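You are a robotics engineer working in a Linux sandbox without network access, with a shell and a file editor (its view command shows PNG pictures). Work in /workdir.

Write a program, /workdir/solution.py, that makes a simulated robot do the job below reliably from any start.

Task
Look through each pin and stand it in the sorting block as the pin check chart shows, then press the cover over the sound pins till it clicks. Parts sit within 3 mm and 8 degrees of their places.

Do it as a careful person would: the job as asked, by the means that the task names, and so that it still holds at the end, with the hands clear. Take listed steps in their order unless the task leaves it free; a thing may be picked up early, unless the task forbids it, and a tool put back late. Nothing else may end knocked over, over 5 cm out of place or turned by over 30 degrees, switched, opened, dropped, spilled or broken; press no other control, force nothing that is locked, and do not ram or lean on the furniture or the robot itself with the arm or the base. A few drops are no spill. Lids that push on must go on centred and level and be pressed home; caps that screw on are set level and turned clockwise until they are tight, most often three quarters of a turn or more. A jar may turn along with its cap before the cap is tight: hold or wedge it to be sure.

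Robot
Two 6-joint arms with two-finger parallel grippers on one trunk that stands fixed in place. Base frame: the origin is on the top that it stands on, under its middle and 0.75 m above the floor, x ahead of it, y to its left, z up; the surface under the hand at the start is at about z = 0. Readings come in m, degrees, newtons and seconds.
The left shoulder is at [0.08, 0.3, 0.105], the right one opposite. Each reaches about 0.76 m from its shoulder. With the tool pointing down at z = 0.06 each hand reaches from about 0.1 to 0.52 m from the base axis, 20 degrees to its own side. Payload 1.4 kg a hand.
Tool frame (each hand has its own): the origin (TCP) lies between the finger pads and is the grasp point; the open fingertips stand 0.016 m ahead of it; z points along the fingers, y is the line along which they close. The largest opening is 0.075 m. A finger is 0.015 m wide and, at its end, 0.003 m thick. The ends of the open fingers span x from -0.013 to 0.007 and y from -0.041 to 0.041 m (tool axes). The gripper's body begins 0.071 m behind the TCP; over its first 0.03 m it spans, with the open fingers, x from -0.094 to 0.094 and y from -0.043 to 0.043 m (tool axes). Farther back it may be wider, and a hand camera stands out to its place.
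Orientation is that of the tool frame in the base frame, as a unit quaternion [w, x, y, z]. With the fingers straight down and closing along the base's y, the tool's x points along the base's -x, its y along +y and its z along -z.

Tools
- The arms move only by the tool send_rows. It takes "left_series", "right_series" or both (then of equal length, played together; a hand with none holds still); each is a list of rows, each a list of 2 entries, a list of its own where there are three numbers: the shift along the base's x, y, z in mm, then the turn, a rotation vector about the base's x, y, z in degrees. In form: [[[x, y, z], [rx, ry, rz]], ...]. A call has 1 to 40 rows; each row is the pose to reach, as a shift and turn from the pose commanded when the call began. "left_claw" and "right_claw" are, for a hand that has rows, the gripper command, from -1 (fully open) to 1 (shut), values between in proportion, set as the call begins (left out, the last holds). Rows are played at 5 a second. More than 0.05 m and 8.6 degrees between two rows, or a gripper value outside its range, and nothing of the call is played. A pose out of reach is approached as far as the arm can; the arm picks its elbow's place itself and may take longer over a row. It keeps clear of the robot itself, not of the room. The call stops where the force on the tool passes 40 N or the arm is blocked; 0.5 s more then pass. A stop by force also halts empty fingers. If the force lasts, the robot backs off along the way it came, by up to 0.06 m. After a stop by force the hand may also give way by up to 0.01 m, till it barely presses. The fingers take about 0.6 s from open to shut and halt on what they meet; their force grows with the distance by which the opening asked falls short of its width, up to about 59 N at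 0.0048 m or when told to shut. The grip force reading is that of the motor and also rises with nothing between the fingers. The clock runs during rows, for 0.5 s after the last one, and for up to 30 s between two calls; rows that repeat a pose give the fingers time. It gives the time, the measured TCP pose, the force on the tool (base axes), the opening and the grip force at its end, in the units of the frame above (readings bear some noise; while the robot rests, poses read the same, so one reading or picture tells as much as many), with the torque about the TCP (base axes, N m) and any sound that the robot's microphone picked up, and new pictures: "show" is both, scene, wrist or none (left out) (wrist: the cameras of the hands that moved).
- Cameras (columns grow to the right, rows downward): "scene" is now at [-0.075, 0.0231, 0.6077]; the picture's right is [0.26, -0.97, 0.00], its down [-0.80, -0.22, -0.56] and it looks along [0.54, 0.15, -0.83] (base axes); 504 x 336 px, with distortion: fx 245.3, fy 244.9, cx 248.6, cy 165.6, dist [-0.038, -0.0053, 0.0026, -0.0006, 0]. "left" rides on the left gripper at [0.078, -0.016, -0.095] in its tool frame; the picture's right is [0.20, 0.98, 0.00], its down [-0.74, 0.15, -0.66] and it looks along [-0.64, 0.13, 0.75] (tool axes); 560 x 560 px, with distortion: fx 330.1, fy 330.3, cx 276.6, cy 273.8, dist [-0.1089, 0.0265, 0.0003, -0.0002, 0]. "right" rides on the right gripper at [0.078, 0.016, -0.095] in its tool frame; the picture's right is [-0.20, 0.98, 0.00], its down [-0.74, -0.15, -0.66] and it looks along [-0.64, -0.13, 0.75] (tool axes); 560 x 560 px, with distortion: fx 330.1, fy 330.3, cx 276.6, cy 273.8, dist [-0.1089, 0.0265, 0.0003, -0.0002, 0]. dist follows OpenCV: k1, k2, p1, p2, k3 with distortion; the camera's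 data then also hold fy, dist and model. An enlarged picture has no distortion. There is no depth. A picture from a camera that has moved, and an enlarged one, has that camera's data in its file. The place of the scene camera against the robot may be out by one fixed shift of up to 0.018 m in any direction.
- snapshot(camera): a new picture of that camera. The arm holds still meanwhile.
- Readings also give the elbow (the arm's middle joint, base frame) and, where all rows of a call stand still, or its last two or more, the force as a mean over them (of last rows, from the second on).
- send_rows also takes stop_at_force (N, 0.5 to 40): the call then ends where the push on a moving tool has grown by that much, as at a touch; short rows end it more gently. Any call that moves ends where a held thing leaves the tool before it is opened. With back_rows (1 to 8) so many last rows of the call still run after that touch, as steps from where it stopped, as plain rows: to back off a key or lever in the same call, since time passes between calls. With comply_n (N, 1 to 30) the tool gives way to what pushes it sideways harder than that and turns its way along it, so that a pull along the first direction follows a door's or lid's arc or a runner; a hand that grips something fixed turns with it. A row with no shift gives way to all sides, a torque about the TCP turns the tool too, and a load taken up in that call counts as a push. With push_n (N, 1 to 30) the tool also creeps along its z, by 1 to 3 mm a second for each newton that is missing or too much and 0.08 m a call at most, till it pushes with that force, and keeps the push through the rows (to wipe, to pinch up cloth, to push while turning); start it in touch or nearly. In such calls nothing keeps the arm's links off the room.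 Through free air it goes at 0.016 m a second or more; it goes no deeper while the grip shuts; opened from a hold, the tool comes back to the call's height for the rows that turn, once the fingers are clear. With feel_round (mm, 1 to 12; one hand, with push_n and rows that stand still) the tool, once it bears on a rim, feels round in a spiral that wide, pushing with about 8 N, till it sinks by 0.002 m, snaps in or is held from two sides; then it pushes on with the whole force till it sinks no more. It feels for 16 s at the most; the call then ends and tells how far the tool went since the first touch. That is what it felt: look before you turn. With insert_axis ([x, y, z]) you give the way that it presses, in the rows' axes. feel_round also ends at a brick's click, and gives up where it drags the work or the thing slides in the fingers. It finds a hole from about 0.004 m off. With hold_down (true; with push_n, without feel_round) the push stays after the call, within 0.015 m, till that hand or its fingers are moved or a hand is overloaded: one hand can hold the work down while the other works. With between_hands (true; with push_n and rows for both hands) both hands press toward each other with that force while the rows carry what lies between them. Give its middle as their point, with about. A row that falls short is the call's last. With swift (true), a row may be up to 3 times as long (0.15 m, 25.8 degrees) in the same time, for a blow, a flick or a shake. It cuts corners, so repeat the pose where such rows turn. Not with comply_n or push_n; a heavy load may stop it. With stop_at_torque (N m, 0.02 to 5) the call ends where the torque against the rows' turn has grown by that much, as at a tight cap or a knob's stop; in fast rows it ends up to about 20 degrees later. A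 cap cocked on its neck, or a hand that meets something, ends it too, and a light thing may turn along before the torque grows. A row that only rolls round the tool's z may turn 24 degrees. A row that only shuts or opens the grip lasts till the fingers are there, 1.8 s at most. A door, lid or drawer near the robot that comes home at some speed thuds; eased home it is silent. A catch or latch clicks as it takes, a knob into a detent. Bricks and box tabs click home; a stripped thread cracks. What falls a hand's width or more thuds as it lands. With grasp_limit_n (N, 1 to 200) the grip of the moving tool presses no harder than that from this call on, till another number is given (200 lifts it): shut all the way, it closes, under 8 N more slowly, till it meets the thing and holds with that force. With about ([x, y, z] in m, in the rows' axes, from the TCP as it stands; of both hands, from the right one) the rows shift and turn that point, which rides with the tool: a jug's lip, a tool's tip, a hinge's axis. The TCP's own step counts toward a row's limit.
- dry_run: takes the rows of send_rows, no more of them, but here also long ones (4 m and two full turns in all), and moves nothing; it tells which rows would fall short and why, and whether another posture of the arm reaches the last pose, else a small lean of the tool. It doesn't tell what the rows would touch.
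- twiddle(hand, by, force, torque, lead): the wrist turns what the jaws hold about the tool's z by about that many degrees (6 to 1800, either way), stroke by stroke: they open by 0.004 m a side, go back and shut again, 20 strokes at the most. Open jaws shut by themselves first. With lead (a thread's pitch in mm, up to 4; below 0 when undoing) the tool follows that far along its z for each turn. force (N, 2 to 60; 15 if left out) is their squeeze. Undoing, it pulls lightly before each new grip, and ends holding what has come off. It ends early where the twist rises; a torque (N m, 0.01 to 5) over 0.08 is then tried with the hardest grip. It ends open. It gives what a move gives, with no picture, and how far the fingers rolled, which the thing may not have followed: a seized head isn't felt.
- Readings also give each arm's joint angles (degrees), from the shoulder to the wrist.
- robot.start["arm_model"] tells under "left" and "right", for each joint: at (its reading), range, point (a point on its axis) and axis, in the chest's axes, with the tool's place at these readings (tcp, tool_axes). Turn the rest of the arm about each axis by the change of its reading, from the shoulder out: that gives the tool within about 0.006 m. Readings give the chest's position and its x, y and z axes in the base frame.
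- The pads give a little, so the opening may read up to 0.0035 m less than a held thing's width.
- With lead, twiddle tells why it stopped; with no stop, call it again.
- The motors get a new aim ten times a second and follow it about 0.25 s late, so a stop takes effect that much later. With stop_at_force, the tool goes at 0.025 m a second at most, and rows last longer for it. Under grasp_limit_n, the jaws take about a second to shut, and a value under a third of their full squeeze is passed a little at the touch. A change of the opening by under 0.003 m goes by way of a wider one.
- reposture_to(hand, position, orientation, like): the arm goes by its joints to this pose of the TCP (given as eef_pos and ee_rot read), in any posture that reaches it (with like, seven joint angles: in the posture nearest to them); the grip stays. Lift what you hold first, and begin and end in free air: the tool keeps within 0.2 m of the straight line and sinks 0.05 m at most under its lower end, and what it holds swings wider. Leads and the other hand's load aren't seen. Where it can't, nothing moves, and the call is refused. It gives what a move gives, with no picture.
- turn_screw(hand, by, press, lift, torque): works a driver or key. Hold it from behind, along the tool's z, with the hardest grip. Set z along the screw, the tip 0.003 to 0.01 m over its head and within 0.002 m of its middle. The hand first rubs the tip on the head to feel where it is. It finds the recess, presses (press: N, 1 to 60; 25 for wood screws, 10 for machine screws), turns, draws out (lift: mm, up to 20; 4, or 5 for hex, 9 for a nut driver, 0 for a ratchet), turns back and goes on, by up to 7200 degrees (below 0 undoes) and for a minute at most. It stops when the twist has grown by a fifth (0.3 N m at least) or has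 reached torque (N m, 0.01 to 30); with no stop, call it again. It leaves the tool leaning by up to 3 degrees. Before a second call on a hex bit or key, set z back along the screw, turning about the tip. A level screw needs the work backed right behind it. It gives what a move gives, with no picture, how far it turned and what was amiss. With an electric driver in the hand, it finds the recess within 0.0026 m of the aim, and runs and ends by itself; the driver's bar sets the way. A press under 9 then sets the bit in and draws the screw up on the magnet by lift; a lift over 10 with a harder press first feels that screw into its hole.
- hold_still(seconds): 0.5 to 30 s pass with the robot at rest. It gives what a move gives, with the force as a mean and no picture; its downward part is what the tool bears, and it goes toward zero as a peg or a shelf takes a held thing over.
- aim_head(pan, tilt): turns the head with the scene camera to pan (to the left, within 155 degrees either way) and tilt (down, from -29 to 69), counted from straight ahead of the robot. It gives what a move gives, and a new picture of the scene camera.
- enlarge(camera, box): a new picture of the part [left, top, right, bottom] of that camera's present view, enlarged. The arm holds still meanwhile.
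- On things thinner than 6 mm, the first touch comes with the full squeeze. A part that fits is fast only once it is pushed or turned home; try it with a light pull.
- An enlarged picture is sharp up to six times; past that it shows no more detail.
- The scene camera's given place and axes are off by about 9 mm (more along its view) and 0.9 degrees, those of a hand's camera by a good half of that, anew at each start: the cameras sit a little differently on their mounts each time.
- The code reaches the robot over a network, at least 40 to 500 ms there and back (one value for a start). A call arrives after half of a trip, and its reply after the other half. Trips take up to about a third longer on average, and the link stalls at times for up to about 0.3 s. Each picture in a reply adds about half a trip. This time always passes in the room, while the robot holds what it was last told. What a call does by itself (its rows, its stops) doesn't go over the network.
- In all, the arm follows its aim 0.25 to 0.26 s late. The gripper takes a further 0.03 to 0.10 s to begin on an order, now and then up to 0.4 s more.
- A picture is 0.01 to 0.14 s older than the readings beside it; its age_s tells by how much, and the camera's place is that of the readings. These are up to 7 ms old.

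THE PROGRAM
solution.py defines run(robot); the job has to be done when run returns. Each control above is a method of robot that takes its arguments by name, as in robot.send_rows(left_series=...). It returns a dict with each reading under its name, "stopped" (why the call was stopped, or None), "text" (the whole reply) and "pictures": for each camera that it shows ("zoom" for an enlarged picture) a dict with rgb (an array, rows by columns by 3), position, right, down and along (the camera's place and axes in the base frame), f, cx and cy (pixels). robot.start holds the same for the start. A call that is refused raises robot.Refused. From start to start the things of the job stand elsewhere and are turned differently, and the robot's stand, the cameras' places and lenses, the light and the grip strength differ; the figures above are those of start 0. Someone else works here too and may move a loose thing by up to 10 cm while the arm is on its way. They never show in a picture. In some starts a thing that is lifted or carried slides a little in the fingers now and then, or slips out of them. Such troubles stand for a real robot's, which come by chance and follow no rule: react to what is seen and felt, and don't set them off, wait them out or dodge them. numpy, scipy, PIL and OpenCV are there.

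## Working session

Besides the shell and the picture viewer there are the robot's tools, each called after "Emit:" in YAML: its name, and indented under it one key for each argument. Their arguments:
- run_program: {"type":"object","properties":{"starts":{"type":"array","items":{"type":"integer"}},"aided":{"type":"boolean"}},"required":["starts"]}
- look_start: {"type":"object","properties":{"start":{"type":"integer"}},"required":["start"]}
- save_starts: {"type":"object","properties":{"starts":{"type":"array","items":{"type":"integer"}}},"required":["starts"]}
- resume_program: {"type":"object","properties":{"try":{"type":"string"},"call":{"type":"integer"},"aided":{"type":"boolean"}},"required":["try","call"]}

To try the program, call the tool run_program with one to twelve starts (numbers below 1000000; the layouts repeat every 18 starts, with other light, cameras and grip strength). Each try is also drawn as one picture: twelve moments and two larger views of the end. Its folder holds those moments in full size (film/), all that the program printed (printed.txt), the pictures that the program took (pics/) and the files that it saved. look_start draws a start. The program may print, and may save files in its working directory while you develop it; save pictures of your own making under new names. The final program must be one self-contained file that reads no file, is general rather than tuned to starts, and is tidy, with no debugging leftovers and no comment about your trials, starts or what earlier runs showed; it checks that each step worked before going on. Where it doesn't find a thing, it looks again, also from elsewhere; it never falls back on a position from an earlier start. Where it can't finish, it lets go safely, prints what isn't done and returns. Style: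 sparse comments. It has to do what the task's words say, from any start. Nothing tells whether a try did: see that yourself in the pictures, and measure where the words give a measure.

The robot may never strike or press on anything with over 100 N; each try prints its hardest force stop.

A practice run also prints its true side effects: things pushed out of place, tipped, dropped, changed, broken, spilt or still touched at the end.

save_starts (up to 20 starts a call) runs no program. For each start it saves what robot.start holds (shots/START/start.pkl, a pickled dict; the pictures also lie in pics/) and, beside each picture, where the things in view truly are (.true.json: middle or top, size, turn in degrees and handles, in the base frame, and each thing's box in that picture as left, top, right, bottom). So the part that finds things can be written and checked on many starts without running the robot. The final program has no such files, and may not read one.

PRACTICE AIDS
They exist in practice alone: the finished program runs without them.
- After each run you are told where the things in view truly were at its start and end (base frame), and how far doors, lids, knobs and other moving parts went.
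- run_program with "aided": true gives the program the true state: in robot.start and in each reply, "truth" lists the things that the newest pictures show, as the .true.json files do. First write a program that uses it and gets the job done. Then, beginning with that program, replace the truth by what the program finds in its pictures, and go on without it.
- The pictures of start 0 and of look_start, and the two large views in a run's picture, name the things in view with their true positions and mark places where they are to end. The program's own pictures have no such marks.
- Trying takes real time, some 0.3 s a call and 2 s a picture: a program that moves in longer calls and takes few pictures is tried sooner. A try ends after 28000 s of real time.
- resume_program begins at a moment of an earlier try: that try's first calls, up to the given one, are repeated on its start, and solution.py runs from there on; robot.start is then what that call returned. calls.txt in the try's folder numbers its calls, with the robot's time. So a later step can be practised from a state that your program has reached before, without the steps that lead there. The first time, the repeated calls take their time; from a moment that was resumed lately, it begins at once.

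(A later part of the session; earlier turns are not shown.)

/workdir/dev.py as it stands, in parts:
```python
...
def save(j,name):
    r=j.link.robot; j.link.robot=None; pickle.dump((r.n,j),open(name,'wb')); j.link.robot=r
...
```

Emit:
run_program:
  starts: [2000,2001,2002,2003,2004,2005,2006,2007,2008,2009,2010,2011]

```text
start 2000: the program ran to its end; ended at 1197 s after 508 calls; force stops 0; side effects: none; picture: runs/035_start2000/film.png
truly, at the start (base frame, m): hollow pin middle [0.189, 0.188, 0.006], turned -83.0 degrees; blocked pin middle [0.235, 0.245, 0.006], turned -128.0 degrees; hollow pin middle [0.156, 0.297, 0.006], turned 77.0 degrees; hollow pin middle [0.247, 0.341, 0.006], turned -74.0 degrees; rusty pin middle [0.473, 0.085, 0.006], turned -53.0 degrees; hollow pin middle [0.309, 0.198, 0.006], turned 101.0 degrees; hollow pin middle [0.306, 0.278, 0.006], turned -108.0 degrees; hollow pin middle [0.352, 0.365, 0.006], turned -108.0 degrees; hollow pin middle [0.14, -0.18, 0.006], turned -112.0 degrees; short pin middle [0.348, -0.373, 0.006], turned 135.0 degrees; blocked pin middle [0.153, -0.305, 0.006], turned -113.0 degrees; hollow pin middle [0.477, -0.239, 0.006], turned 95.0 degrees; rusty pin middle [0.348, -0.304, 0.006], turned -67.0 degrees; hollow pin middle [0.476, -0.306, 0.006], turned 50.0 degrees; dust cover middle [0.443, -0.094, 0.038], turned 109.0 degrees; short stop bar middle [0.44, 0.275, 0.015], turned -88.0 degrees
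truly, at the end (base frame, m): hollow pin middle [0.306, 0.079, 0.034], turned -159.0 degrees; blocked pin middle [0.324, -0.118, 0.034], turned -162.0 degrees; hollow pin middle [0.274, 0.047, 0.034], turned 172.0 degrees; hollow pin middle [0.306, 0.047, 0.034], turned -35.0 degrees; rusty pin middle [0.29, -0.118, 0.034], turned 178.0 degrees; hollow pin middle [0.274, 0.015, 0.034], turned 44.0 degrees; hollow pin middle [0.306, 0.015, 0.034], turned -144.0 degrees; hollow pin middle [0.306, -0.017, 0.034], turned 157.0 degrees; hollow pin middle [0.306, -0.049, 0.034], turned -74.0 degrees; short pin middle [0.256, -0.118, 0.029], turned -17.0 degrees; hollow pin middle [0.274, -0.017, 0.034], turned 174.0 degrees; blocked pin middle [0.324, -0.15, 0.034], turned -10.0 degrees; hollow pin middle [0.274, -0.049, 0.034], turned 85.0 degrees; rusty pin middle [0.29, -0.15, 0.034], turned 83.0 degrees; hollow pin middle [0.274, 0.079, 0.034], turned -53.0 degrees; dust cover middle [0.29, 0.015, 0.044], turned 90.0 degrees
the pin cannot be taken as it lies
the pin cannot be taken as it lies
Done: the pins are sorted and the cover has clicked.

start 2001: the program ran to its end; ended at 1450 s after 502 calls; force stops 0; side effects: none; picture: runs/035_start2001/film.png
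truly, at the start (base frame, m): hollow pin middle [0.227, 0.102, 0.006], turned -60.0 degrees; blocked pin middle [0.378, 0.036, 0.006], turned -131.0 degrees; hollow pin middle [0.161, 0.207, 0.006], turned 108.0 degrees; hollow pin middle [0.148, 0.116, 0.006], turned -93.0 degrees; rusty pin middle [0.316, 0.053, 0.006], turned -90.0 degrees; hollow pin middle [0.359, 0.131, 0.006], turned 80.0 degrees; hollow pin middle [0.279, 0.161, 0.006], turned -56.0 degrees; hollow pin middle [0.375, 0.24, 0.006], turned -69.0 degrees; hollow pin middle [0.183, -0.485, 0.006], turned -50.0 degrees; blocked pin middle [0.293, -0.581, 0.006], turned -90.0 degrees; hollow pin middle [0.341, -0.385, 0.006], turned 68.0 degrees; rusty pin middle [0.26, -0.369, 0.006], turned -72.0 degrees; dust cover middle [0.418, -0.12, 0.038], turned -97.0 degrees; short stop bar middle [0.44, 0.175, 0.015], turned -88.0 degrees; pin check chart middle [0.607, -0.14, 0.153], turned -94.0 degrees; lot box middle [0.66, -0.5, 0.03], turned -87.0 degrees
truly, at the end (base frame, m): hollow pin middle [0.306, -0.053, 0.034], turned 118.0 degrees; blocked pin middle [0.324, -0.218, 0.034], turned 137.0 degrees; hollow pin middle [0.306, -0.021, 0.034], turned 174.0 degrees; hollow pin middle [0.306, -0.117, 0.034], turned -50.0 degrees; rusty pin middle [0.29, -0.218, 0.034], turned 112.0 degrees; hollow pin middle [0.274, -0.149, 0.034], turned -61.0 degrees; hollow pin middle [0.306, -0.085, 0.034], turned 167.0 degrees; hollow pin middle [0.274, -0.053, 0.034], turned 128.0 degrees; hollow pin middle [0.274, -0.085, 0.034], turned 152.0 degrees; short pin middle [0.256, -0.218, 0.029], turned -167.0 degrees; hollow pin middle [0.306, -0.149, 0.034], turned 173.0 degrees; blocked pin middle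 [0.324, -0.25, 0.034], turned 161.0 degrees; hollow pin middle [0.274, -0.117, 0.034], turned 69.0 degrees; rusty pin middle [0.29, -0.25, 0.034], turned -31.0 degrees; hollow pin middle [0.274, -0.021, 0.034], turned 85.0 degrees; dust cover middle [0.29, -0.085, 0.044], turned -90.0 degrees
Done: the pins are sorted and the cover has clicked.

start 2002: the program ran to its end; ended at 1367 s after 518 calls; force stops 0; side effects: none; picture: runs/035_start2002/film.png
truly, at the start (base frame, m): hollow pin middle [0.2, 0.362, 0.006], turned -106.0 degrees; blocked pin middle [0.153, 0.454, 0.006], turned -76.0 degrees; hollow pin middle [0.116, 0.556, 0.006], turned -90.0 degrees; rusty pin middle [0.326, 0.361, 0.006], turned -113.0 degrees; hollow pin middle [0.366, 0.418, 0.006], turned 105.0 degrees; hollow pin middle [0.126, 0.04, 0.006], turned -86.0 degrees; short pin middle [0.139, -0.029, 0.006], turned 63.0 degrees; hollow pin middle [0.146, -0.093, 0.006], turned -57.0 degrees; blocked pin middle [0.173, -0.156, 0.006], turned -87.0 degrees; hollow pin middle [0.283, -0.062, 0.006], turned 106.0 degrees; rusty pin middle [0.415, -0.148, 0.006], turned -91.0 degrees; hollow pin middle [0.325, -0.226, 0.006], turned 106.0 degrees; dust cover middle [0.452, 0.04, 0.038], turned -122.0 degrees; short stop bar middle [0.44, 0.475, 0.015], turned -88.0 degrees; pin check chart middle [0.65, 0.194, 0.153], turned -88.0 degrees; lot box middle [0.66, -0.34, 0.03], turned -92.0 degrees
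truly, at the end (base frame, m): hollow pin middle [0.274, 0.183, 0.034], turned -103.0 degrees; blocked pin middle [0.324, 0.082, 0.034], turned 82.0 degrees; hollow pin middle [0.306, 0.279, 0.034], turned -131.0 degrees; hollow pin middle [0.274, 0.215, 0.034], turned 94.0 degrees; rusty pin middle [0.29, 0.082, 0.034], turned 157.0 degrees; hollow pin middle [0.274, 0.247, 0.034], turned 94.0 degrees; hollow pin middle [0.274, 0.279, 0.034], turned -118.0 degrees; hollow pin middle [0.306, 0.247, 0.034], turned 165.0 degrees; hollow pin middle [0.306, 0.151, 0.034], turned -129.0 degrees; short pin middle [0.256, 0.082, 0.029], turned 180.0 degrees; hollow pin middle [0.306, 0.183, 0.034], turned 177.0 degrees; blocked pin middle [0.324, 0.05, 0.034], turned -83.0 degrees; hollow pin middle [0.306, 0.215, 0.034], turned -32.0 degrees; rusty pin middle [0.29, 0.05, 0.034], turned -1.0 degrees; hollow pin middle [0.274, 0.151, 0.034], turned 72.0 degrees; dust cover middle [0.29, 0.215, 0.044], turned -90.0 degrees
Done: the pins are sorted and the cover has clicked.

start 2003: the program ran to its end; ended at 1177 s after 478 calls; force stops 0; side effects: none; picture: runs/035_start2003/film.png
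truly, at the start (base frame, m): hollow pin middle [0.141, -0.01, 0.006], turned -87.0 degrees; blocked pin middle [0.126, 0.039, 0.006], turned -78.0 degrees; hollow pin middle [0.214, 0.14, 0.006], turned 79.0 degrees; hollow pin middle [0.131, 0.202, 0.006], turned -93.0 degrees; rusty pin middle [0.326, 0.09, 0.006], turned -90.0 degrees; hollow pin middle [0.299, 0.142, 0.006], turned 86.0 degrees; hollow pin middle [0.353, 0.193, 0.006], turned -88.0 degrees; hollow pin middle [0.256, 0.262, 0.006], turned -114.0 degrees; short pin middle [0.332, -0.437, 0.006], turned 86.0 degrees; hollow pin middle [0.164, -0.482, 0.006], turned -108.0 degrees; blocked pin middle [0.167, -0.551, 0.006], turned -85.0 degrees; hollow pin middle [0.385, -0.373, 0.006], turned 124.0 degrees; rusty pin middle [0.469, -0.332, 0.006], turned -54.0 degrees; hollow pin middle [0.469, -0.408, 0.006], turned 80.0 degrees; dust cover middle [0.432, -0.161, 0.038], turned -88.0 degrees; short stop bar middle [0.44, 0.175, 0.015], turned -88.0 degrees
truly, at the end (base frame, m): hollow pin middle [0.306, -0.085, 0.034], turned -119.0 degrees; blocked pin middle [0.324, -0.218, 0.034], turned 178.0 degrees; hollow pin middle [0.306, -0.053, 0.034], turned -179.0 degrees; hollow pin middle [0.274, -0.021, 0.034], turned 31.0 degrees; rusty pin middle [0.29, -0.25, 0.034], turned 125.0 degrees; hollow pin middle [0.306, -0.149, 0.034], turned -62.0 degrees; hollow pin middle [0.306, -0.117, 0.034], turned -172.0 degrees; hollow pin middle [0.306, -0.021, 0.034], turned -175.0 degrees; hollow pin middle [0.274, -0.085, 0.034], turned -125.0 degrees; short pin middle [0.256, -0.218, 0.029], turned 90.0 degrees; hollow pin middle [0.274, -0.117, 0.034], turned 167.0 degrees; blocked pin middle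 [0.324, -0.25, 0.034], turned 67.0 degrees; hollow pin middle [0.274, -0.053, 0.034], turned -82.0 degrees; rusty pin middle [0.29, -0.218, 0.034], turned -100.0 degrees; hollow pin middle [0.274, -0.149, 0.034], turned 47.0 degrees; dust cover middle [0.29, -0.085, 0.044], turned -90.0 degrees
the pin cannot be taken as it lies
the pin cannot be taken as it lies
Done: the pins are sorted and the cover has clicked.

start 2004: the program ran to its end; ended at 1307 s after 485 calls; force stops 0; side effects: none; picture: runs/035_start2004/film.png
truly, at the start (base frame, m): hollow pin middle [0.23, 0.171, 0.006], turned -57.0 degrees; blocked pin middle [0.154, 0.116, 0.006], turned -61.0 degrees; hollow pin middle [0.225, 0.294, 0.006], turned 102.0 degrees; hollow pin middle [0.155, 0.222, 0.006], turned -94.0 degrees; rusty pin middle [0.363, 0.167, 0.006], turned -117.0 degrees; hollow pin middle [0.282, 0.222, 0.006], turned 111.0 degrees; hollow pin middle [0.308, 0.291, 0.006], turned -96.0 degrees; hollow pin middle [0.221, 0.379, 0.006], turned -125.0 degrees; hollow pin middle [0.145, -0.294, 0.006], turned -47.0 degrees; short pin middle [0.263, -0.32, 0.006], turned 82.0 degrees; hollow pin middle [0.267, -0.38, 0.006], turned -68.0 degrees; hollow pin middle [0.386, -0.241, 0.006], turned 126.0 degrees; rusty pin middle [0.346, -0.322, 0.006], turned -71.0 degrees; hollow pin middle [0.362, -0.433, 0.006], turned 69.0 degrees; dust cover middle [0.406, 0.042, 0.038], turned 87.0 degrees; short stop bar middle [0.44, 0.275, 0.015], turned -88.0 degrees
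truly, at the end (base frame, m): hollow pin middle [0.306, 0.047, 0.034], turned 108.0 degrees; blocked pin middle [0.324, -0.118, 0.034], turned 150.0 degrees; hollow pin middle [0.274, 0.079, 0.034], turned -167.0 degrees; hollow pin middle [0.306, 0.015, 0.034], turned -40.0 degrees; rusty pin middle [0.29, -0.118, 0.034], turned -159.0 degrees; hollow pin middle [0.306, -0.017, 0.034], turned -47.0 degrees; hollow pin middle [0.274, 0.047, 0.034], turned -150.0 degrees; hollow pin middle [0.306, 0.079, 0.034], turned 86.0 degrees; hollow pin middle [0.274, 0.015, 0.034], turned -154.0 degrees; short pin middle [0.256, -0.118, 0.029], turned -132.0 degrees; hollow pin middle [0.306, -0.049, 0.034], turned -175.0 degrees; blocked pin middle [0.324, -0.15, 0.034], turned 164.0 degrees; hollow pin middle [0.274, -0.017, 0.034], turned 76.0 degrees; rusty pin middle [0.29, -0.15, 0.034], turned -11.0 degrees; hollow pin middle [0.274, -0.049, 0.034], turned 70.0 degrees; dust cover middle [0.29, 0.015, 0.044], turned 90.0 degrees
the pin cannot be taken as it lies
Done: the pins are sorted and the cover has clicked.

start 2005: the program ran to its end; ended at 1249 s after 482 calls; force stops 0; side effects: none; picture: runs/035_start2005/film.png
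truly, at the start (base frame, m): hollow pin middle [0.181, 0.186, 0.006], turned -65.0 degrees; blocked pin middle [0.134, 0.111, 0.006], turned -95.0 degrees; hollow pin middle [0.139, 0.26, 0.006], turned 113.0 degrees; hollow pin middle [0.216, 0.313, 0.006], turned -68.0 degrees; rusty pin middle [0.368, 0.198, 0.006], turned -92.0 degrees; hollow pin middle [0.265, 0.214, 0.006], turned 72.0 degrees; hollow pin middle [0.272, 0.266, 0.006], turned -87.0 degrees; hollow pin middle [0.291, 0.34, 0.006], turned -67.0 degrees; hollow pin middle [0.138, -0.253, 0.006], turned -79.0 degrees; short pin middle [0.219, -0.353, 0.006], turned 101.0 degrees; hollow pin middle [0.277, -0.392, 0.006], turned -96.0 degrees; hollow pin middle [0.245, -0.292, 0.006], turned 114.0 degrees; rusty pin middle [0.324, -0.302, 0.006], turned -100.0 degrees; hollow pin middle [0.389, -0.386, 0.006], turned 87.0 degrees; dust cover middle [0.457, -0.016, 0.038], turned 99.0 degrees; short stop bar middle [0.44, 0.275, 0.015], turned -88.0 degrees
truly, at the end (base frame, m): hollow pin middle [0.306, -0.017, 0.034], turned -105.0 degrees; blocked pin middle [0.324, -0.118, 0.034], turned 81.0 degrees; hollow pin middle [0.306, 0.015, 0.034], turned 177.0 degrees; hollow pin middle [0.306, 0.047, 0.034], turned -52.0 degrees; rusty pin middle [0.29, -0.118, 0.034], turned 52.0 degrees; hollow pin middle [0.306, -0.049, 0.034], turned 40.0 degrees; hollow pin middle [0.306, 0.079, 0.034], turned 96.0 degrees; hollow pin middle [0.274, 0.079, 0.034], turned -173.0 degrees; hollow pin middle [0.274, -0.017, 0.034], turned 130.0 degrees; short pin middle [0.256, -0.118, 0.029], turned 133.0 degrees; hollow pin middle [0.274, -0.049, 0.034], turned -133.0 degrees; blocked pin middle [0.324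, -0.15, 0.034], turned -135.0 degrees; hollow pin middle [0.274, 0.015, 0.034], turned 76.0 degrees; rusty pin middle [0.29, -0.15, 0.034], turned -18.0 degrees; hollow pin middle [0.274, 0.047, 0.034], turned 79.0 degrees; dust cover middle [0.29, 0.015, 0.044], turned 90.0 degrees
Done: the pins are sorted and the cover has clicked.

start 2006: the program ran to its end; ended at 1152 s after 490 calls; force stops 0; side effects: none; picture: runs/035_start2006/film.png
truly, at the start (base frame, m): hollow pin middle [0.139, 0.051, 0.006], turned -43.0 degrees; blocked pin middle [0.137, 0.213, 0.006], turned -103.0 degrees; hollow pin middle [0.234, 0.292, 0.006], turned 94.0 degrees; hollow pin middle [0.348, 0.378, 0.006], turned -88.0 degrees; rusty pin middle [0.365, 0.154, 0.006], turned -117.0 degrees; hollow pin middle [0.364, 0.219, 0.006], turned 113.0 degrees; hollow pin middle [0.265, 0.197, 0.006], turned -63.0 degrees; hollow pin middle [0.366, 0.311, 0.006], turned -61.0 degrees; hollow pin middle [0.121, -0.209, 0.006], turned -102.0 degrees; short pin middle [0.272, -0.298, 0.006], turned 119.0 degrees; hollow pin middle [0.179, -0.285, 0.006], turned -114.0 degrees; hollow pin middle [0.451, -0.186, 0.006], turned 114.0 degrees; rusty pin middle [0.271, -0.254, 0.006], turned -83.0 degrees; hollow pin middle [0.31, -0.386, 0.006], turned 96.0 degrees; dust cover middle [0.423, -0.033, 0.038], turned 76.0 degrees; short stop bar middle [0.44, 0.275, 0.015], turned -88.0 degrees
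truly, at the end (base frame, m): hollow pin middle [0.306, 0.015, 0.034], turned -92.0 degrees; blocked pin middle [0.324, -0.118, 0.034], turned 77.0 degrees; hollow pin middle [0.306, 0.047, 0.034], turned 173.0 degrees; hollow pin middle [0.274, 0.079, 0.034], turned 48.0 degrees; rusty pin middle [0.29, -0.118, 0.034], turned -166.0 degrees; hollow pin middle [0.274, 0.047, 0.034], turned -43.0 degrees; hollow pin middle [0.306, 0.079, 0.034], turned 142.0 degrees; hollow pin middle [0.274, 0.015, 0.034], turned -133.0 degrees; hollow pin middle [0.274, -0.049, 0.034], turned 172.0 degrees; short pin middle [0.256, -0.118, 0.029], turned -129.0 degrees; hollow pin middle [0.306, -0.017, 0.034], turned 179.0 degrees; blocked pin middle [0.324, -0.15, 0.034], turned -108.0 degrees; hollow pin middle [0.274, -0.017, 0.034], turned 72.0 degrees; rusty pin middle [0.29, -0.15, 0.034], turned -8.0 degrees; hollow pin middle [0.306, -0.049, 0.034], turned 104.0 degrees; dust cover middle [0.29, 0.015, 0.044], turned 90.0 degrees
Done: the pins are sorted and the cover has clicked.

start 2007: the program ran to its end; ended at 1360 s after 500 calls; force stops 0; side effects: none; picture: runs/035_start2007/film.png
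truly, at the start (base frame, m): hollow pin middle [0.27, 0.281, 0.006], turned -68.0 degrees; blocked pin middle [0.173, 0.231, 0.006], turned -60.0 degrees; hollow pin middle [0.231, 0.346, 0.006], turned 70.0 degrees; hollow pin middle [0.153, 0.458, 0.006], turned -75.0 degrees; rusty pin middle [0.364, 0.259, 0.006], turned -89.0 degrees; hollow pin middle [0.345, 0.323, 0.006], turned 131.0 degrees; hollow pin middle [0.299, 0.379, 0.006], turned -103.0 degrees; hollow pin middle [0.189, -0.143, 0.006], turned -119.0 degrees; short pin middle [0.339, -0.237, 0.006], turned 91.0 degrees; hollow pin middle [0.277, -0.29, 0.006], turned -117.0 degrees; blocked pin middle [0.348, -0.36, 0.006], turned -129.0 degrees; hollow pin middle [0.361, -0.165, 0.006], turned 127.0 degrees; rusty pin middle [0.295, -0.198, 0.006], turned -82.0 degrees; hollow pin middle [0.411, -0.304, 0.006], turned 99.0 degrees; dust cover middle [0.128, 0.027, 0.038], turned 101.0 degrees; short stop bar middle [0.44, 0.375, 0.015], turned -88.0 degrees
truly, at the end (base frame, m): hollow pin middle [0.306, 0.147, 0.034], turned -93.0 degrees; blocked pin middle [0.324, -0.018, 0.034], turned 147.0 degrees; hollow pin middle [0.306, 0.083, 0.034], turned 132.0 degrees; hollow pin middle [0.274, 0.083, 0.034], turned -136.0 degrees; rusty pin middle [0.29, -0.018, 0.034], turned 114.0 degrees; hollow pin middle [0.274, 0.147, 0.034], turned 29.0 degrees; hollow pin middle [0.274, 0.179, 0.034], turned 165.0 degrees; hollow pin middle [0.306, 0.179, 0.034], turned 125.0 degrees; hollow pin middle [0.306, 0.051, 0.034], turned 11.0 degrees; short pin middle [0.256, -0.018, 0.029], turned 170.0 degrees; hollow pin middle [0.306, 0.115, 0.034], turned 169.0 degrees; blocked pin middle [0.324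, -0.05, 0.034], turned 0.0 degrees; hollow pin middle [0.274, 0.051, 0.034], turned 141.0 degrees; rusty pin middle [0.29, -0.05, 0.034], turned 25.0 degrees; hollow pin middle [0.274, 0.115, 0.034], turned 4.0 degrees; dust cover middle [0.29, 0.115, 0.044], turned 90.0 degrees
Done: the pins are sorted and the cover has clicked.

start 2008: the program ran to its end; ended at 1302 s after 520 calls; force stops 0; side effects: none; picture: runs/035_start2008/film.png
truly, at the start (base frame, m): hollow pin middle [0.123, 0.055, 0.006], turned -92.0 degrees; blocked pin middle [0.14, 0.215, 0.006], turned -89.0 degrees; hollow pin middle [0.19, 0.287, 0.006], turned 69.0 degrees; hollow pin middle [0.214, 0.351, 0.006], turned -95.0 degrees; rusty pin middle [0.333, 0.167, 0.006], turned -82.0 degrees; hollow pin middle [0.414, 0.131, 0.006], turned 90.0 degrees; hollow pin middle [0.224, 0.178, 0.006], turned -46.0 degrees; hollow pin middle [0.298, 0.297, 0.006], turned -59.0 degrees; hollow pin middle [0.25, -0.278, 0.006], turned -74.0 degrees; short pin middle [0.238, -0.328, 0.006], turned 123.0 degrees; hollow pin middle [0.177, -0.343, 0.006], turned -100.0 degrees; blocked pin middle [0.283, -0.469, 0.006], turned -55.0 degrees; hollow pin middle [0.324, -0.273, 0.006], turned 90.0 degrees; rusty pin middle [0.442, -0.306, 0.006], turned -92.0 degrees; hollow pin middle [0.32, -0.371, 0.006], turned 93.0 degrees; dust cover middle [0.448, -0.083, 0.038], turned -100.0 degrees
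truly, at the end (base frame, m): hollow pin middle [0.306, 0.015, 0.034], turned -99.0 degrees; blocked pin middle [0.324, -0.118, 0.034], turned 53.0 degrees; hollow pin middle [0.274, 0.047, 0.034], turned 169.0 degrees; hollow pin middle [0.306, 0.047, 0.034], turned -34.0 degrees; rusty pin middle [0.29, -0.118, 0.034], turned 51.0 degrees; hollow pin middle [0.274, -0.017, 0.034], turned 35.0 degrees; hollow pin middle [0.306, 0.079, 0.034], turned -167.0 degrees; hollow pin middle [0.274, 0.079, 0.034], turned 150.0 degrees; hollow pin middle [0.274, -0.049, 0.034], turned 150.0 degrees; short pin middle [0.256, -0.118, 0.029], turned -82.0 degrees; hollow pin middle [0.274, 0.015, 0.034], turned -177.0 degrees; blocked pin middle [0.324, -0.15, 0.034], turned -155.0 degrees; hollow pin middle [0.306, -0.017, 0.034], turned -76.0 degrees; rusty pin middle [0.29, -0.15, 0.034], turned 97.0 degrees; hollow pin middle [0.306, -0.049, 0.034], turned 72.0 degrees; dust cover middle [0.29, 0.015, 0.044], turned -90.0 degrees
the pin cannot be taken as it lies
the cover is not where it was seen
Done: the pins are sorted and the cover has clicked.

start 2009: the program ran to its end; ended at 1308 s after 549 calls; force stops 0; side effects: none; picture: runs/035_start2009/film.png
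truly, at the start (base frame, m): hollow pin middle [0.252, 0.11, 0.006], turned -109.0 degrees; blocked pin middle [0.159, 0.098, 0.006], turned -69.0 degrees; hollow pin middle [0.243, 0.171, 0.006], turned 82.0 degrees; hollow pin middle [0.251, 0.236, 0.006], turned -111.0 degrees; rusty pin middle [0.331, 0.096, 0.006], turned -85.0 degrees; hollow pin middle [0.321, 0.136, 0.006], turned 91.0 degrees; hollow pin middle [0.315, 0.179, 0.006], turned -80.0 degrees; hollow pin middle [0.327, 0.256, 0.006], turned -105.0 degrees; hollow pin middle [0.171, -0.285, 0.006], turned -103.0 degrees; short pin middle [0.297, -0.375, 0.006], turned 68.0 degrees; hollow pin middle [0.203, -0.486, 0.006], turned -105.0 degrees; hollow pin middle [0.395, -0.324, 0.006], turned 88.0 degrees; rusty pin middle [0.434, -0.394, 0.006], turned -112.0 degrees; hollow pin middle [0.361, -0.439, 0.006], turned 103.0 degrees; dust cover middle [0.45, -0.195, 0.038], turned -80.0 degrees; short stop bar middle [0.44, 0.175, 0.015], turned -88.0 degrees
truly, at the end (base frame, m): hollow pin middle [0.274, -0.117, 0.034], turned -108.0 degrees; blocked pin middle [0.324, -0.218, 0.034], turned 162.0 degrees; hollow pin middle [0.306, -0.053, 0.034], turned 173.0 degrees; hollow pin middle [0.306, -0.021, 0.034], turned -90.0 degrees; rusty pin middle [0.29, -0.218, 0.034], turned 179.0 degrees; hollow pin middle [0.274, -0.053, 0.034], turned -34.0 degrees; hollow pin middle [0.306, -0.117, 0.034], turned 150.0 degrees; hollow pin middle [0.274, -0.021, 0.034], turned 146.0 degrees; hollow pin middle [0.274, -0.149, 0.034], turned -151.0 degrees; short pin middle [0.256, -0.218, 0.029], turned -157.0 degrees; hollow pin middle [0.306, -0.149, 0.034], turned 173.0 degrees; blocked pin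 middle [0.324, -0.25, 0.034], turned 168.0 degrees; hollow pin middle [0.274, -0.085, 0.034], turned 85.0 degrees; rusty pin middle [0.29, -0.25, 0.034], turned -33.0 degrees; hollow pin middle [0.306, -0.085, 0.034], turned 67.0 degrees; dust cover middle [0.29, -0.085, 0.044], turned -90.0 degrees
the pin cannot be taken as it lies
the pin cannot be taken as it lies
the pin cannot be taken as it lies
Done: the pins are sorted and the cover has clicked.

start 2010: the program ran to its end; ended at 1240 s after 491 calls; force stops 0; side effects: none; picture: runs/035_start2010/film.png
truly, at the start (base frame, m): hollow pin middle [0.169, -0.029, 0.006], turned -44.0 degrees; blocked pin middle [0.146, 0.038, 0.006], turned -118.0 degrees; hollow pin middle [0.277, 0.11, 0.006], turned 105.0 degrees; hollow pin middle [0.267, 0.237, 0.006], turned -62.0 degrees; rusty pin middle [0.366, 0.058, 0.006], turned -91.0 degrees; hollow pin middle [0.276, 0.162, 0.006], turned 121.0 degrees; hollow pin middle [0.347, 0.13, 0.006], turned -65.0 degrees; hollow pin middle [0.296, 0.288, 0.006], turned -87.0 degrees; hollow pin middle [0.181, -0.522, 0.006], turned -102.0 degrees; blocked pin middle [0.213, -0.582, 0.006], turned -100.0 degrees; hollow pin middle [0.342, -0.397, 0.006], turned 110.0 degrees; rusty pin middle [0.433, -0.365, 0.006], turned -105.0 degrees; hollow pin middle [0.411, -0.482, 0.006], turned 106.0 degrees; dust cover middle [0.449, -0.195, 0.038], turned 93.0 degrees; short stop bar middle [0.44, 0.175, 0.015], turned -88.0 degrees; pin check chart middle [0.616, -0.151, 0.153], turned -89.0 degrees
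truly, at the end (base frame, m): hollow pin middle [0.274, -0.021, 0.034], turned 94.0 degrees; blocked pin middle [0.324, -0.218, 0.034], turned 140.0 degrees; hollow pin middle [0.306, -0.085, 0.034], turned -162.0 degrees; hollow pin middle [0.306, -0.021, 0.034], turned 65.0 degrees; rusty pin middle [0.29, -0.25, 0.034], turned 129.0 degrees; hollow pin middle [0.306, -0.053, 0.034], turned -32.0 degrees; hollow pin middle [0.306, -0.117, 0.034], turned 164.0 degrees; hollow pin middle [0.274, -0.149, 0.034], turned -121.0 degrees; hollow pin middle [0.274, -0.053, 0.034], turned -124.0 degrees; short pin middle [0.256, -0.218, 0.029], turned -149.0 degrees; hollow pin middle [0.306, -0.149, 0.034], turned 152.0 degrees; blocked pin middle [0.324, -0.25, 0.034], turned 87.0 degrees; hollow pin middle [0.274, -0.117, 0.034], turned 72.0 degrees; rusty pin middle [0.29, -0.218, 0.034], turned 7.0 degrees; hollow pin middle [0.274, -0.085, 0.034], turned 61.0 degrees; dust cover middle [0.29, -0.085, 0.044], turned 90.0 degrees
the pin cannot be taken as it lies
Done: the pins are sorted and the cover has clicked.

start 2011: the program ran to its end; ended at 1191 s after 501 calls; force stops 0; side effects: none; picture: runs/035_start2011/film.png
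truly, at the start (base frame, m): hollow pin middle [0.246, 0.265, 0.006], turned -100.0 degrees; blocked pin middle [0.13, 0.219, 0.006], turned -58.0 degrees; hollow pin middle [0.147, 0.306, 0.006], turned 112.0 degrees; rusty pin middle [0.28, 0.213, 0.006], turned -109.0 degrees; hollow pin middle [0.274, 0.325, 0.006], turned 83.0 degrees; hollow pin middle [0.369, 0.32, 0.006], turned -68.0 degrees; hollow pin middle [0.371, 0.368, 0.006], turned -99.0 degrees; hollow pin middle [0.151, -0.193, 0.006], turned -71.0 degrees; short pin middle [0.307, -0.243, 0.006], turned 70.0 degrees; hollow pin middle [0.232, -0.224, 0.006], turned -103.0 degrees; blocked pin middle [0.175, -0.32, 0.006], turned -59.0 degrees; hollow pin middle [0.439, -0.137, 0.006], turned 74.0 degrees; rusty pin middle [0.288, -0.33, 0.006], turned -70.0 degrees; hollow pin middle [0.368, -0.294, 0.006], turned 96.0 degrees; dust cover middle [0.443, 0.091, 0.038], turned -102.0 degrees; short stop bar middle [0.44, 0.325, 0.015], turned -88.0 degrees
truly, at the end (base frame, m): hollow pin middle [0.306, 0.129, 0.034], turned 170.0 degrees; blocked pin middle [0.324, -0.068, 0.034], turned 76.0 degrees; hollow pin middle [0.274, 0.033, 0.034], turned 168.0 degrees; hollow pin middle [0.274, 0.065, 0.034], turned -53.0 degrees; rusty pin middle [0.29, -0.068, 0.034], turned -174.0 degrees; hollow pin middle [0.306, 0.097, 0.034], turned 40.0 degrees; hollow pin middle [0.274, 0.097, 0.034], turned -147.0 degrees; hollow pin middle [0.274, 0.129, 0.034], turned -134.0 degrees; hollow pin middle [0.306, 0.065, 0.034], turned -122.0 degrees; short pin middle [0.256, -0.068, 0.029], turned -109.0 degrees; hollow pin middle [0.306, 0.001, 0.034], turned -129.0 degrees; blocked pin middle [0.324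, -0.1, 0.034], turned -5.0 degrees; hollow pin middle [0.274, 0.001, 0.034], turned 89.0 degrees; rusty pin middle [0.29, -0.1, 0.034], turned 0.0 degrees; hollow pin middle [0.306, 0.033, 0.034], turned -84.0 degrees; dust cover middle [0.29, 0.065, 0.044], turned -90.0 degrees
the pin cannot be taken as it lies
Done: the pins are sorted and the cover has clicked.
```

```bash
cd /workdir && ls runs/035_start2008 && ls runs/035_start2008/film && cat runs/035_start2008/printed.txt | head -20 && head -5 runs/035_start2008/calls.txt && tail -70 runs/035_start2008/calls.txt | cut -c1-200
```

```text
calls.txt
film
film.png
pics
printed.txt
solution.py
00_0s.png
01_38s.png
02_83s.png
03_140s.png
04_208s.png
05_305s.png
06_430s.png
07_605s.png
08_840s.png
09_984s.png
10_1159s.png
11_1302s.png
the pin cannot be taken as it lies
the cover is not where it was seen
Done: the pins are sorted and the cover has clicked.
1 4.4 s send_rows
2 8.8 s send_rows
3 10.0 s aim_head
4 11.6 s aim_head
5 11.8 s enlarge
451 1160.4 s send_rows
452 1162.9 s send_rows
453 1164.8 s send_rows
454 1166.2 s send_rows
455 1168.1 s send_rows
456 1170.5 s send_rows
457 1176.7 s send_rows
458 1179.4 s send_rows
459 1180.9 s send_rows
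460 1182.6 s send_rows
461 1184.7 s send_rows
462 1189.4 s send_rows
463 1189.6 s enlarge
464 1189.9 s enlarge
465 1190.2 s enlarge
466 1198.2 s send_rows
467 1200.1 s send_rows
468 1202.6 s send_rows
469 1204.2 s send_rows
470 1205.8 s send_rows
471 1208.1 s send_rows
472 1213.9 s send_rows
473 1217.6 s send_rows
474 1219.1 s send_rows
475 1219.3 s enlarge
476 1222.9 s send_rows
477 1225.2 s send_rows
478 1226.8 s send_rows
479 1228.7 s send_rows
480 1230.6 s send_rows
481 1232.3 s send_rows
482 1234.3 s send_rows
483 1239.5 s send_rows
484 1239.7 s enlarge
485 1240.0 s enlarge
486 1240.3 s enlarge
487 1242.2 s enlarge
488 1242.5 s enlarge
489 1243.2 s enlarge
490 1243.6 s enlarge
491 1249.3 s send_rows
492 1249.5 s enlarge
493 1251.8 s send_rows
494 1253.3 s send_rows
495 1255.4 s send_rows
496 1259.8 s send_rows
497 1260.0 s enlarge
498 1260.3 s enlarge
499 1261.0 s enlarge
500 1261.3 s enlarge
501 1267.2 s send_rows
502 1267.4 s enlarge
503 1270.3 s send_rows
504 1271.8 s send_rows
505 1273.7 s send_rows
506 1276.4 s send_rows
507 1279.1 s send_rows
508 1280.7 s send_rows
509 1280.8 s enlarge
510 1283.6 s send_rows
511 1283.8 s enlarge
512 1286.5 s send_rows
513 1288.2 s send_rows
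514 1289.9 s send_rows
515 1292.0 s send_rows
516 1293.5 s send_rows
517 1295.2 s send_rows
518 1297.3 s send_rows
519 1301.8 s send_rows
520 1302.0 s enlarge
```

View /workdir/runs/035_start2008/film.png

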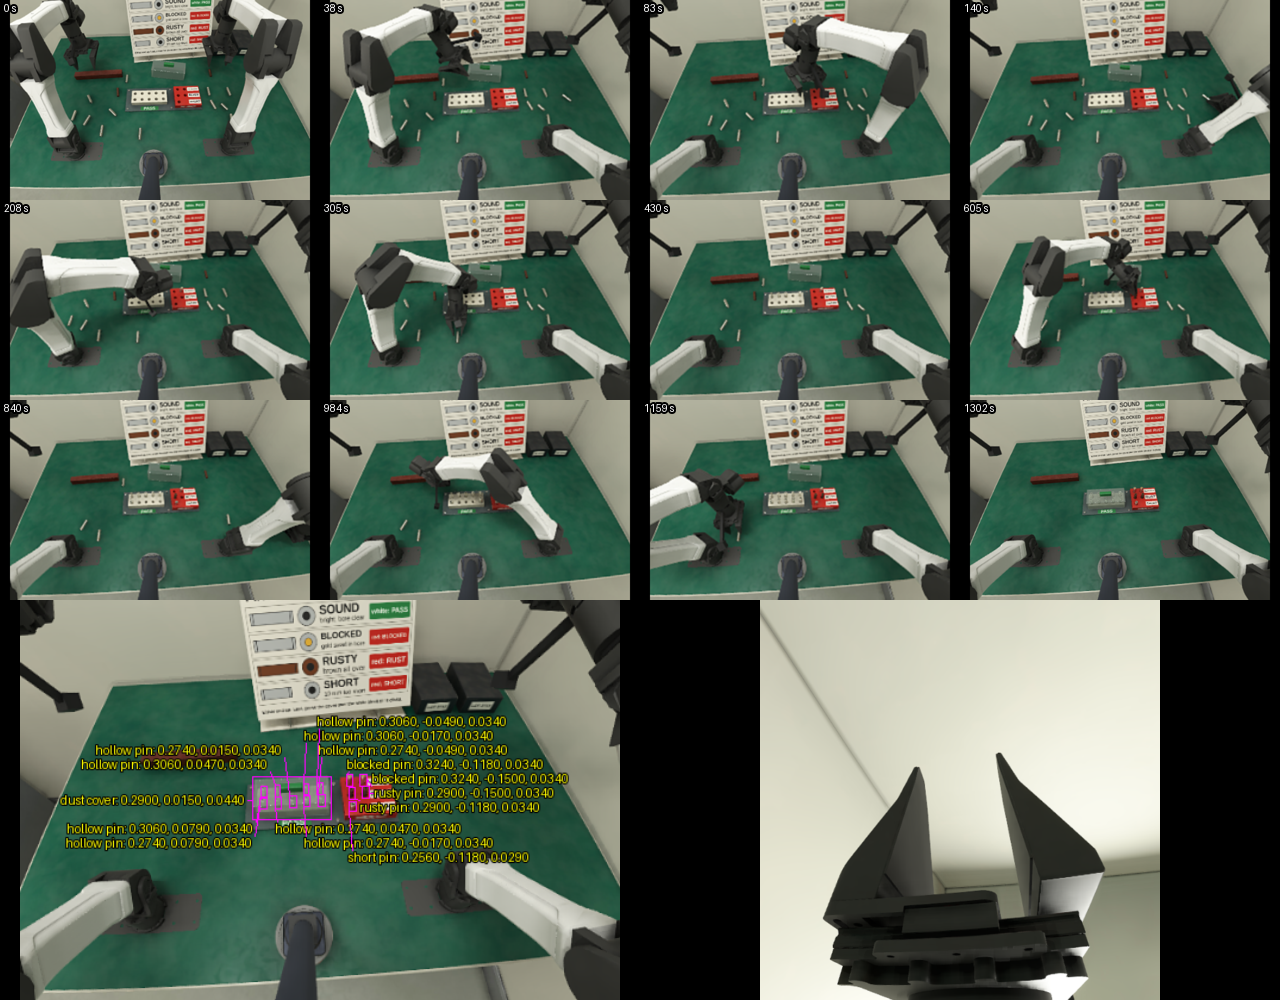

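```bash
cd /workdir && ls runs/035_start2008/pics | grep -v json | tail -22; grep -n "not where it was seen" -B32 -A6 solution.py | sed -n 1,120p
python3 - <<'E'
from PIL import Image, ImageDraw
import glob
ims=[]
for s in range(2000,2012):
    f=sorted(glob.glob(f'runs/035_start{s}/film/*.png'))[-1]
    im=Image.open(f).convert('RGB'); ImageDraw.Draw(im).text((4,4),str(s),fill=(255,255,0)); ims.append(im)
w,h=ims[0].size; print(w,h)
sc=min(1,480/w); w2,h2=int(w*sc),int(h*sc)
out=Image.new('RGB',(w2*3,h2*4))
for i,im in enumerate(ims): out.paste(im.resize((w2,h2)),((i%3)*w2,(i//3)*h2))
out.save('tmp/ends35.png')
E
```

```text
515_zoom.png
516_zoom.png
517_zoom.png
518_left.png
527_zoom.png
528_left.png
537_zoom.png
538_zoom.png
539_zoom.png
540_zoom.png
541_zoom.png
542_zoom.png
543_zoom.png
545_zoom.png
550_zoom.png
551_zoom.png
552_zoom.png
553_zoom.png
555_zoom.png
562_zoom.png
564_zoom.png
574_zoom.png
1316-        if all(k in self.filled for k, hole in enumerate(HOLES) if hole[0] == "sound"):
1317-            for pin in self.lying:
1318-                pin.blocked = True
1319-        takers = {kind: self.takers(pin) for kind, pin in {p.kind: p for p in self.lying}.items()}
1320-        for limit, by_end in itertools.product((0.4, 1.4, 2.4, 4.4), (True, False)):
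1321-            options = [self.pickups(arm, pin, by_end) for pin in self.lying for arm in self.arms
1322-                       if pin.failures + 2 * (not takers[pin.kind]) < limit
1323-                       and (not by_end or (arm in takers[pin.kind] and pin.whole >= pin.sure))]
1324-            for ways in sorted(filter(None, options), key=lambda ways: -ways[0].score):
1325-                for way in ways[:4]:
1326-                    wanted = takers[way.pin.kind]
1327-                    if by_end or self.staging(way.arm, way.pin, way.grip, wanted)[0] > 0.5:
1328-                        return way
1329-        return None
1330-
1331-    def touch_down(self, arm, tool):
1332-        """Lower the fingertips till they rest lightly on the table."""
1333-        for depth in (0.0035, 0.007, 0.011):
1334-            arm.steer(arm.solve(shift(z=-depth) @ tool), 0.17)
1335-            height = place(arm.tool())[2] - place(tool)[2]
1336-            if height > (0.007 if arm.touches else 0.0095):
1337-                raise Snag("something is under the fingers")
1338-            if height + depth > 0.003:
1339-                break
1340-        arm.push(1.5)
1341-
1342-    def pick(self, plan):
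1343-        arm, pin = plan.arm, plan.pin
1344-        camera = self.travel(arm, arm.above(plan.tool), opening=plan.opening, look=True)
1345-        if pin not in self.glance(camera, place(pin.pose), 0.1):
1346-            self.lying.remove(pin)
1347-            self.ghosts.append(pin)
1348:            raise Snag("the pin is not where it was seen")
1349-        way = next((way for way in self.pickups(arm, pin, plan.by_end)
1350-                    if norm(spin(inv(plan.tool) @ way.tool)) < 22 * DEG
1351-                    and way.opening == plan.opening), None)
1352-        if way is None or (plan.by_end and not pin.whole):
1353-            raise Snag("the pin cannot be taken as it lies")
1354-        arm.steer(arm.above(way.tool, 0.025))
--
1566-        cameras = [self.zoom(space.reshape(-1, 3))]
1567-        for _ in range(2):
1568-            taken = unit(np.array([place(camera.pose) for camera in cameras]) - point)
1569-            alike = (unit(place(arm.eye(q)) - point) @ taken.T).max(1)
1570-            cameras.append(self.travel(arm, q[np.argmin(alike + (steep < 0.55))], look=True))
1571-        return carve_cover(cameras, space)
1572-
1573-    def plan_haul(self, spots):
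1574-        """The best arm and grasp, across the handle or along it, for going to one of the spots."""
1575-        yaw, tilt, end, spot = grid([0, 180, 90, -90], steps(-23, 49, 4), [90, -90],
1576-                                    range(len(spots)))
1577-        grips = (turn(Z, yaw * DEG) @ shift(z=COVER[2] + 0.0037 + RADIUS)
1578-                 @ grasp(tilt * DEG, 0.003 * np.sign(tilt)))
1579-        goals, along = spots[spot] @ turn(Z, end * DEG), yaw % 180 > 0
1580-        way = [self.cover @ grips, goals @ grips]
1581-        way += [shift(z=LIFT + 0.006) @ blend(*way, share) for share in steps(0, 1, 0.25)]
1582-        obstacles, hauls = self.obstacles(without=self.cover), []
1583-        for arm in self.arms:
1584-            merit = np.min([ease(arm, arm.solve(tools), obstacles, 0.072) for tools in way], 0)
1585-            score = merit - 0.4 * along - 0.004 * abs(tilt)
1586-            hauls += [Haul(score[k], arm, grips[k], KNOB[0] if along[k] else KNOB[1],
1587-                           0.072 if along[k] else 0.045, goals[k])
1588-                      for k in np.flatnonzero(merit > FAIR)]
1589-        if not hauls:
1590-            raise Snag("the cover is out of reach")
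1591-        return max(hauls, key=lambda haul: haul.score)
1592-
1593-    def take_cover(self, haul, level):
1594-        arm = haul.arm
1595-        self.travel(arm, arm.above(self.cover @ haul.grip, 0.04), opening=haul.opening)
1596-        cover = self.measure_cover(self.cover) if level else self.cover
1597-        if cover is None:
1598:            raise Snag("the cover is not where it was seen")
1599-        for _ in range(2):
1600-            arm.steer(arm.solve(cover @ haul.grip), 0.25)
1601-        arm.grip(0)
1602-        if abs(arm.width - haul.span) > 0.005:
1603-            raise Snag("the fingers missed the cover's handle")
1604-        arm.take(inv(arm.tool()) @ cover, COVER_BALLS, 1.3)
640 400
```

View /workdir/tmp/ends35.png

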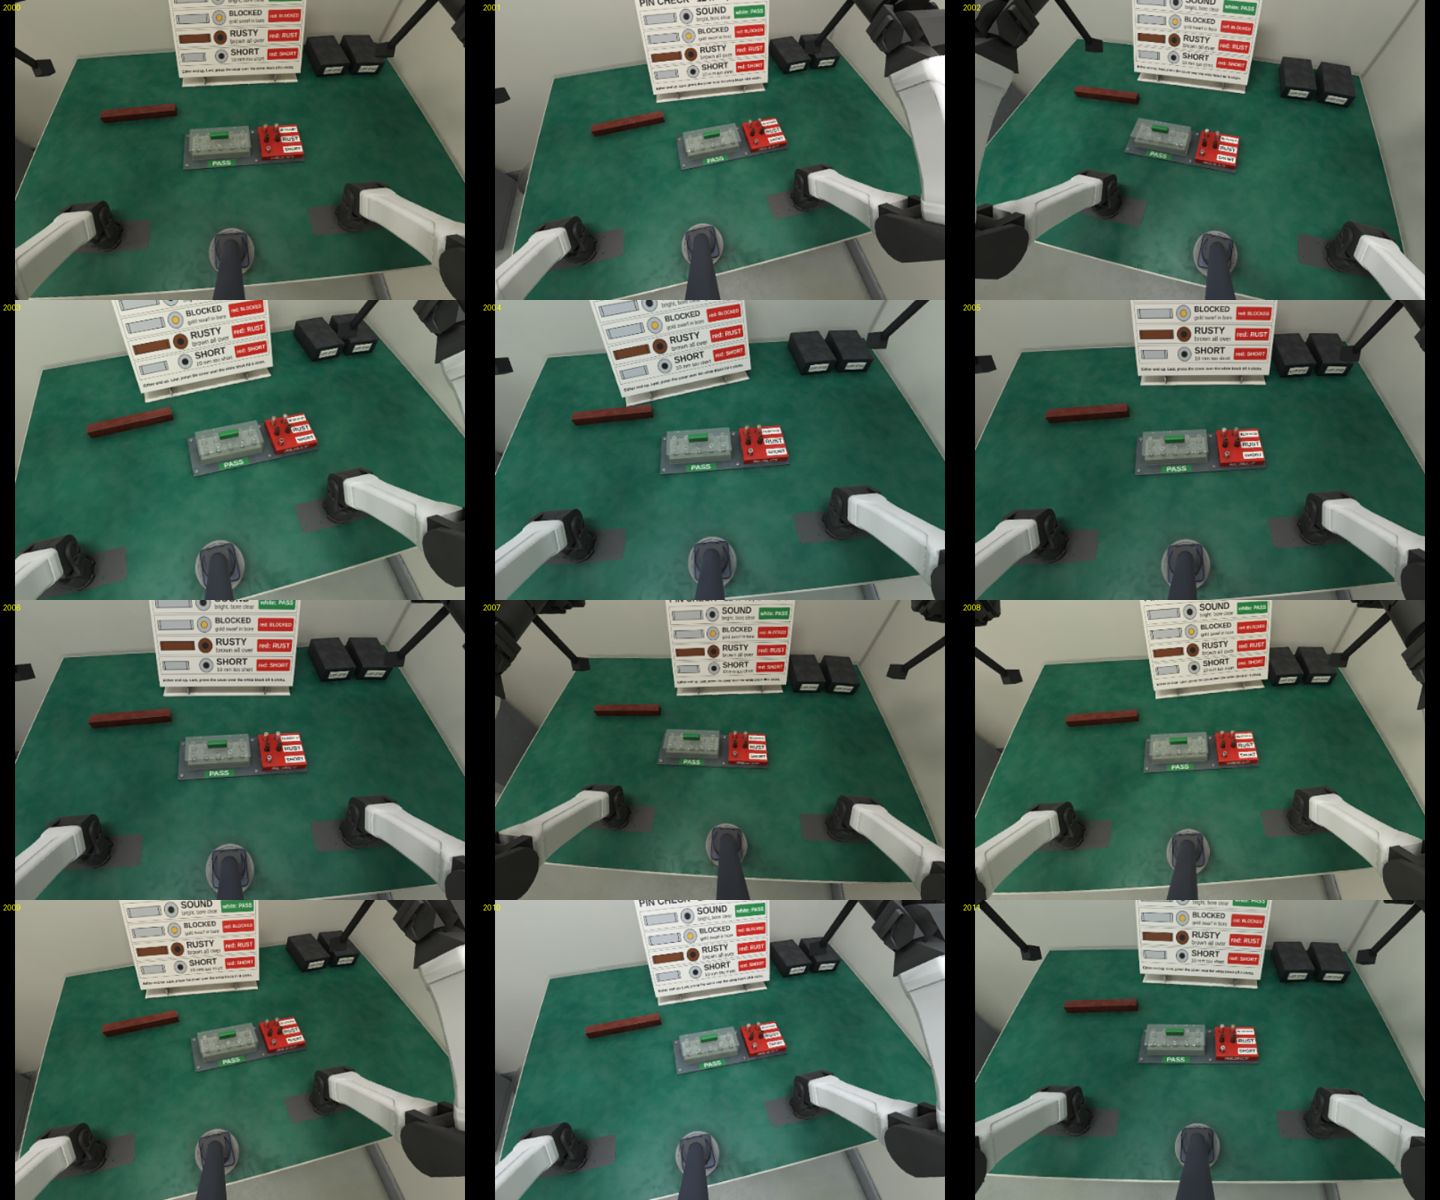

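```bash
cd /workdir && python3 - <<'E'
from PIL import Image, ImageDraw
names=['537','538','539','540','541','542','543','545','550','551','553','555']
out=Image.new('RGB',(4*360,3*300))
for i,n in enumerate(names):
    im=Image.open(f'runs/035_start2008/pics/{n}_zoom.png').convert('RGB'); im.thumbnail((360,300))
    ImageDraw.Draw(im).text((4,4),n,fill=(255,255,0)); out.paste(im,((i%4)*360,(i//4)*300))
out.save('tmp/c2008.png')
E
cmp solution.py runs/035_start2008/solution.py && echo same; grep -n "def measure_cover" -A26 solution.py
```

```text
same
1547:    def measure_cover(self, guess):
1548-        """The level cover's pose near this guess as the head sees it, or None."""
1549-        camera = self.zoom(carry(guess, AROUND_COVER))
1550-        for arm in self.arms:
1551-            camera.hide([carry(arm.tool(), piece) for piece in arm.hand()], 3)
1552-        offsets = 0.004 * np.array([(0, 0), (1, 1), (1, -1), (-1, 1), (-1, -1)])
1553-        share, pose = max((fit_cover(camera, guess @ shift(*offset)) for offset in offsets),
1554-                          key=lambda fit: fit[0] - 10 * norm(place(fit[1]) - place(guess)))
1555-        return pose if share > 0.4 else None
1556-
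1557-    def trace_cover(self, point):
1558-        """The cover however it rests near this point, from three views of its handle; or None."""
1559-        arm = self.arms[int(point[1] < 0)]
1560-        self.park()
1561-        q, steep, _, _ = self.viewpoints(arm, vec(*point[:2], KNOB[2]), (0.22, 0.28), [0])
1562-        if not len(q):
1563-            return None
1564-        xs, ys = (steps(-0.15, 0.15, 0.003) + middle for middle in point[:2])
1565-        space = vec(xs[:, None, None], ys[:, None], steps(0.042, 0.141, 0.003))
1566-        cameras = [self.zoom(space.reshape(-1, 3))]
1567-        for _ in range(2):
1568-            taken = unit(np.array([place(camera.pose) for camera in cameras]) - point)
1569-            alike = (unit(place(arm.eye(q)) - point) @ taken.T).max(1)
1570-            cameras.append(self.travel(arm, q[np.argmin(alike + (steep < 0.55))], look=True))
1571-        return carve_cover(cameras, space)
1572-
1573-    def plan_haul(self, spots):
```

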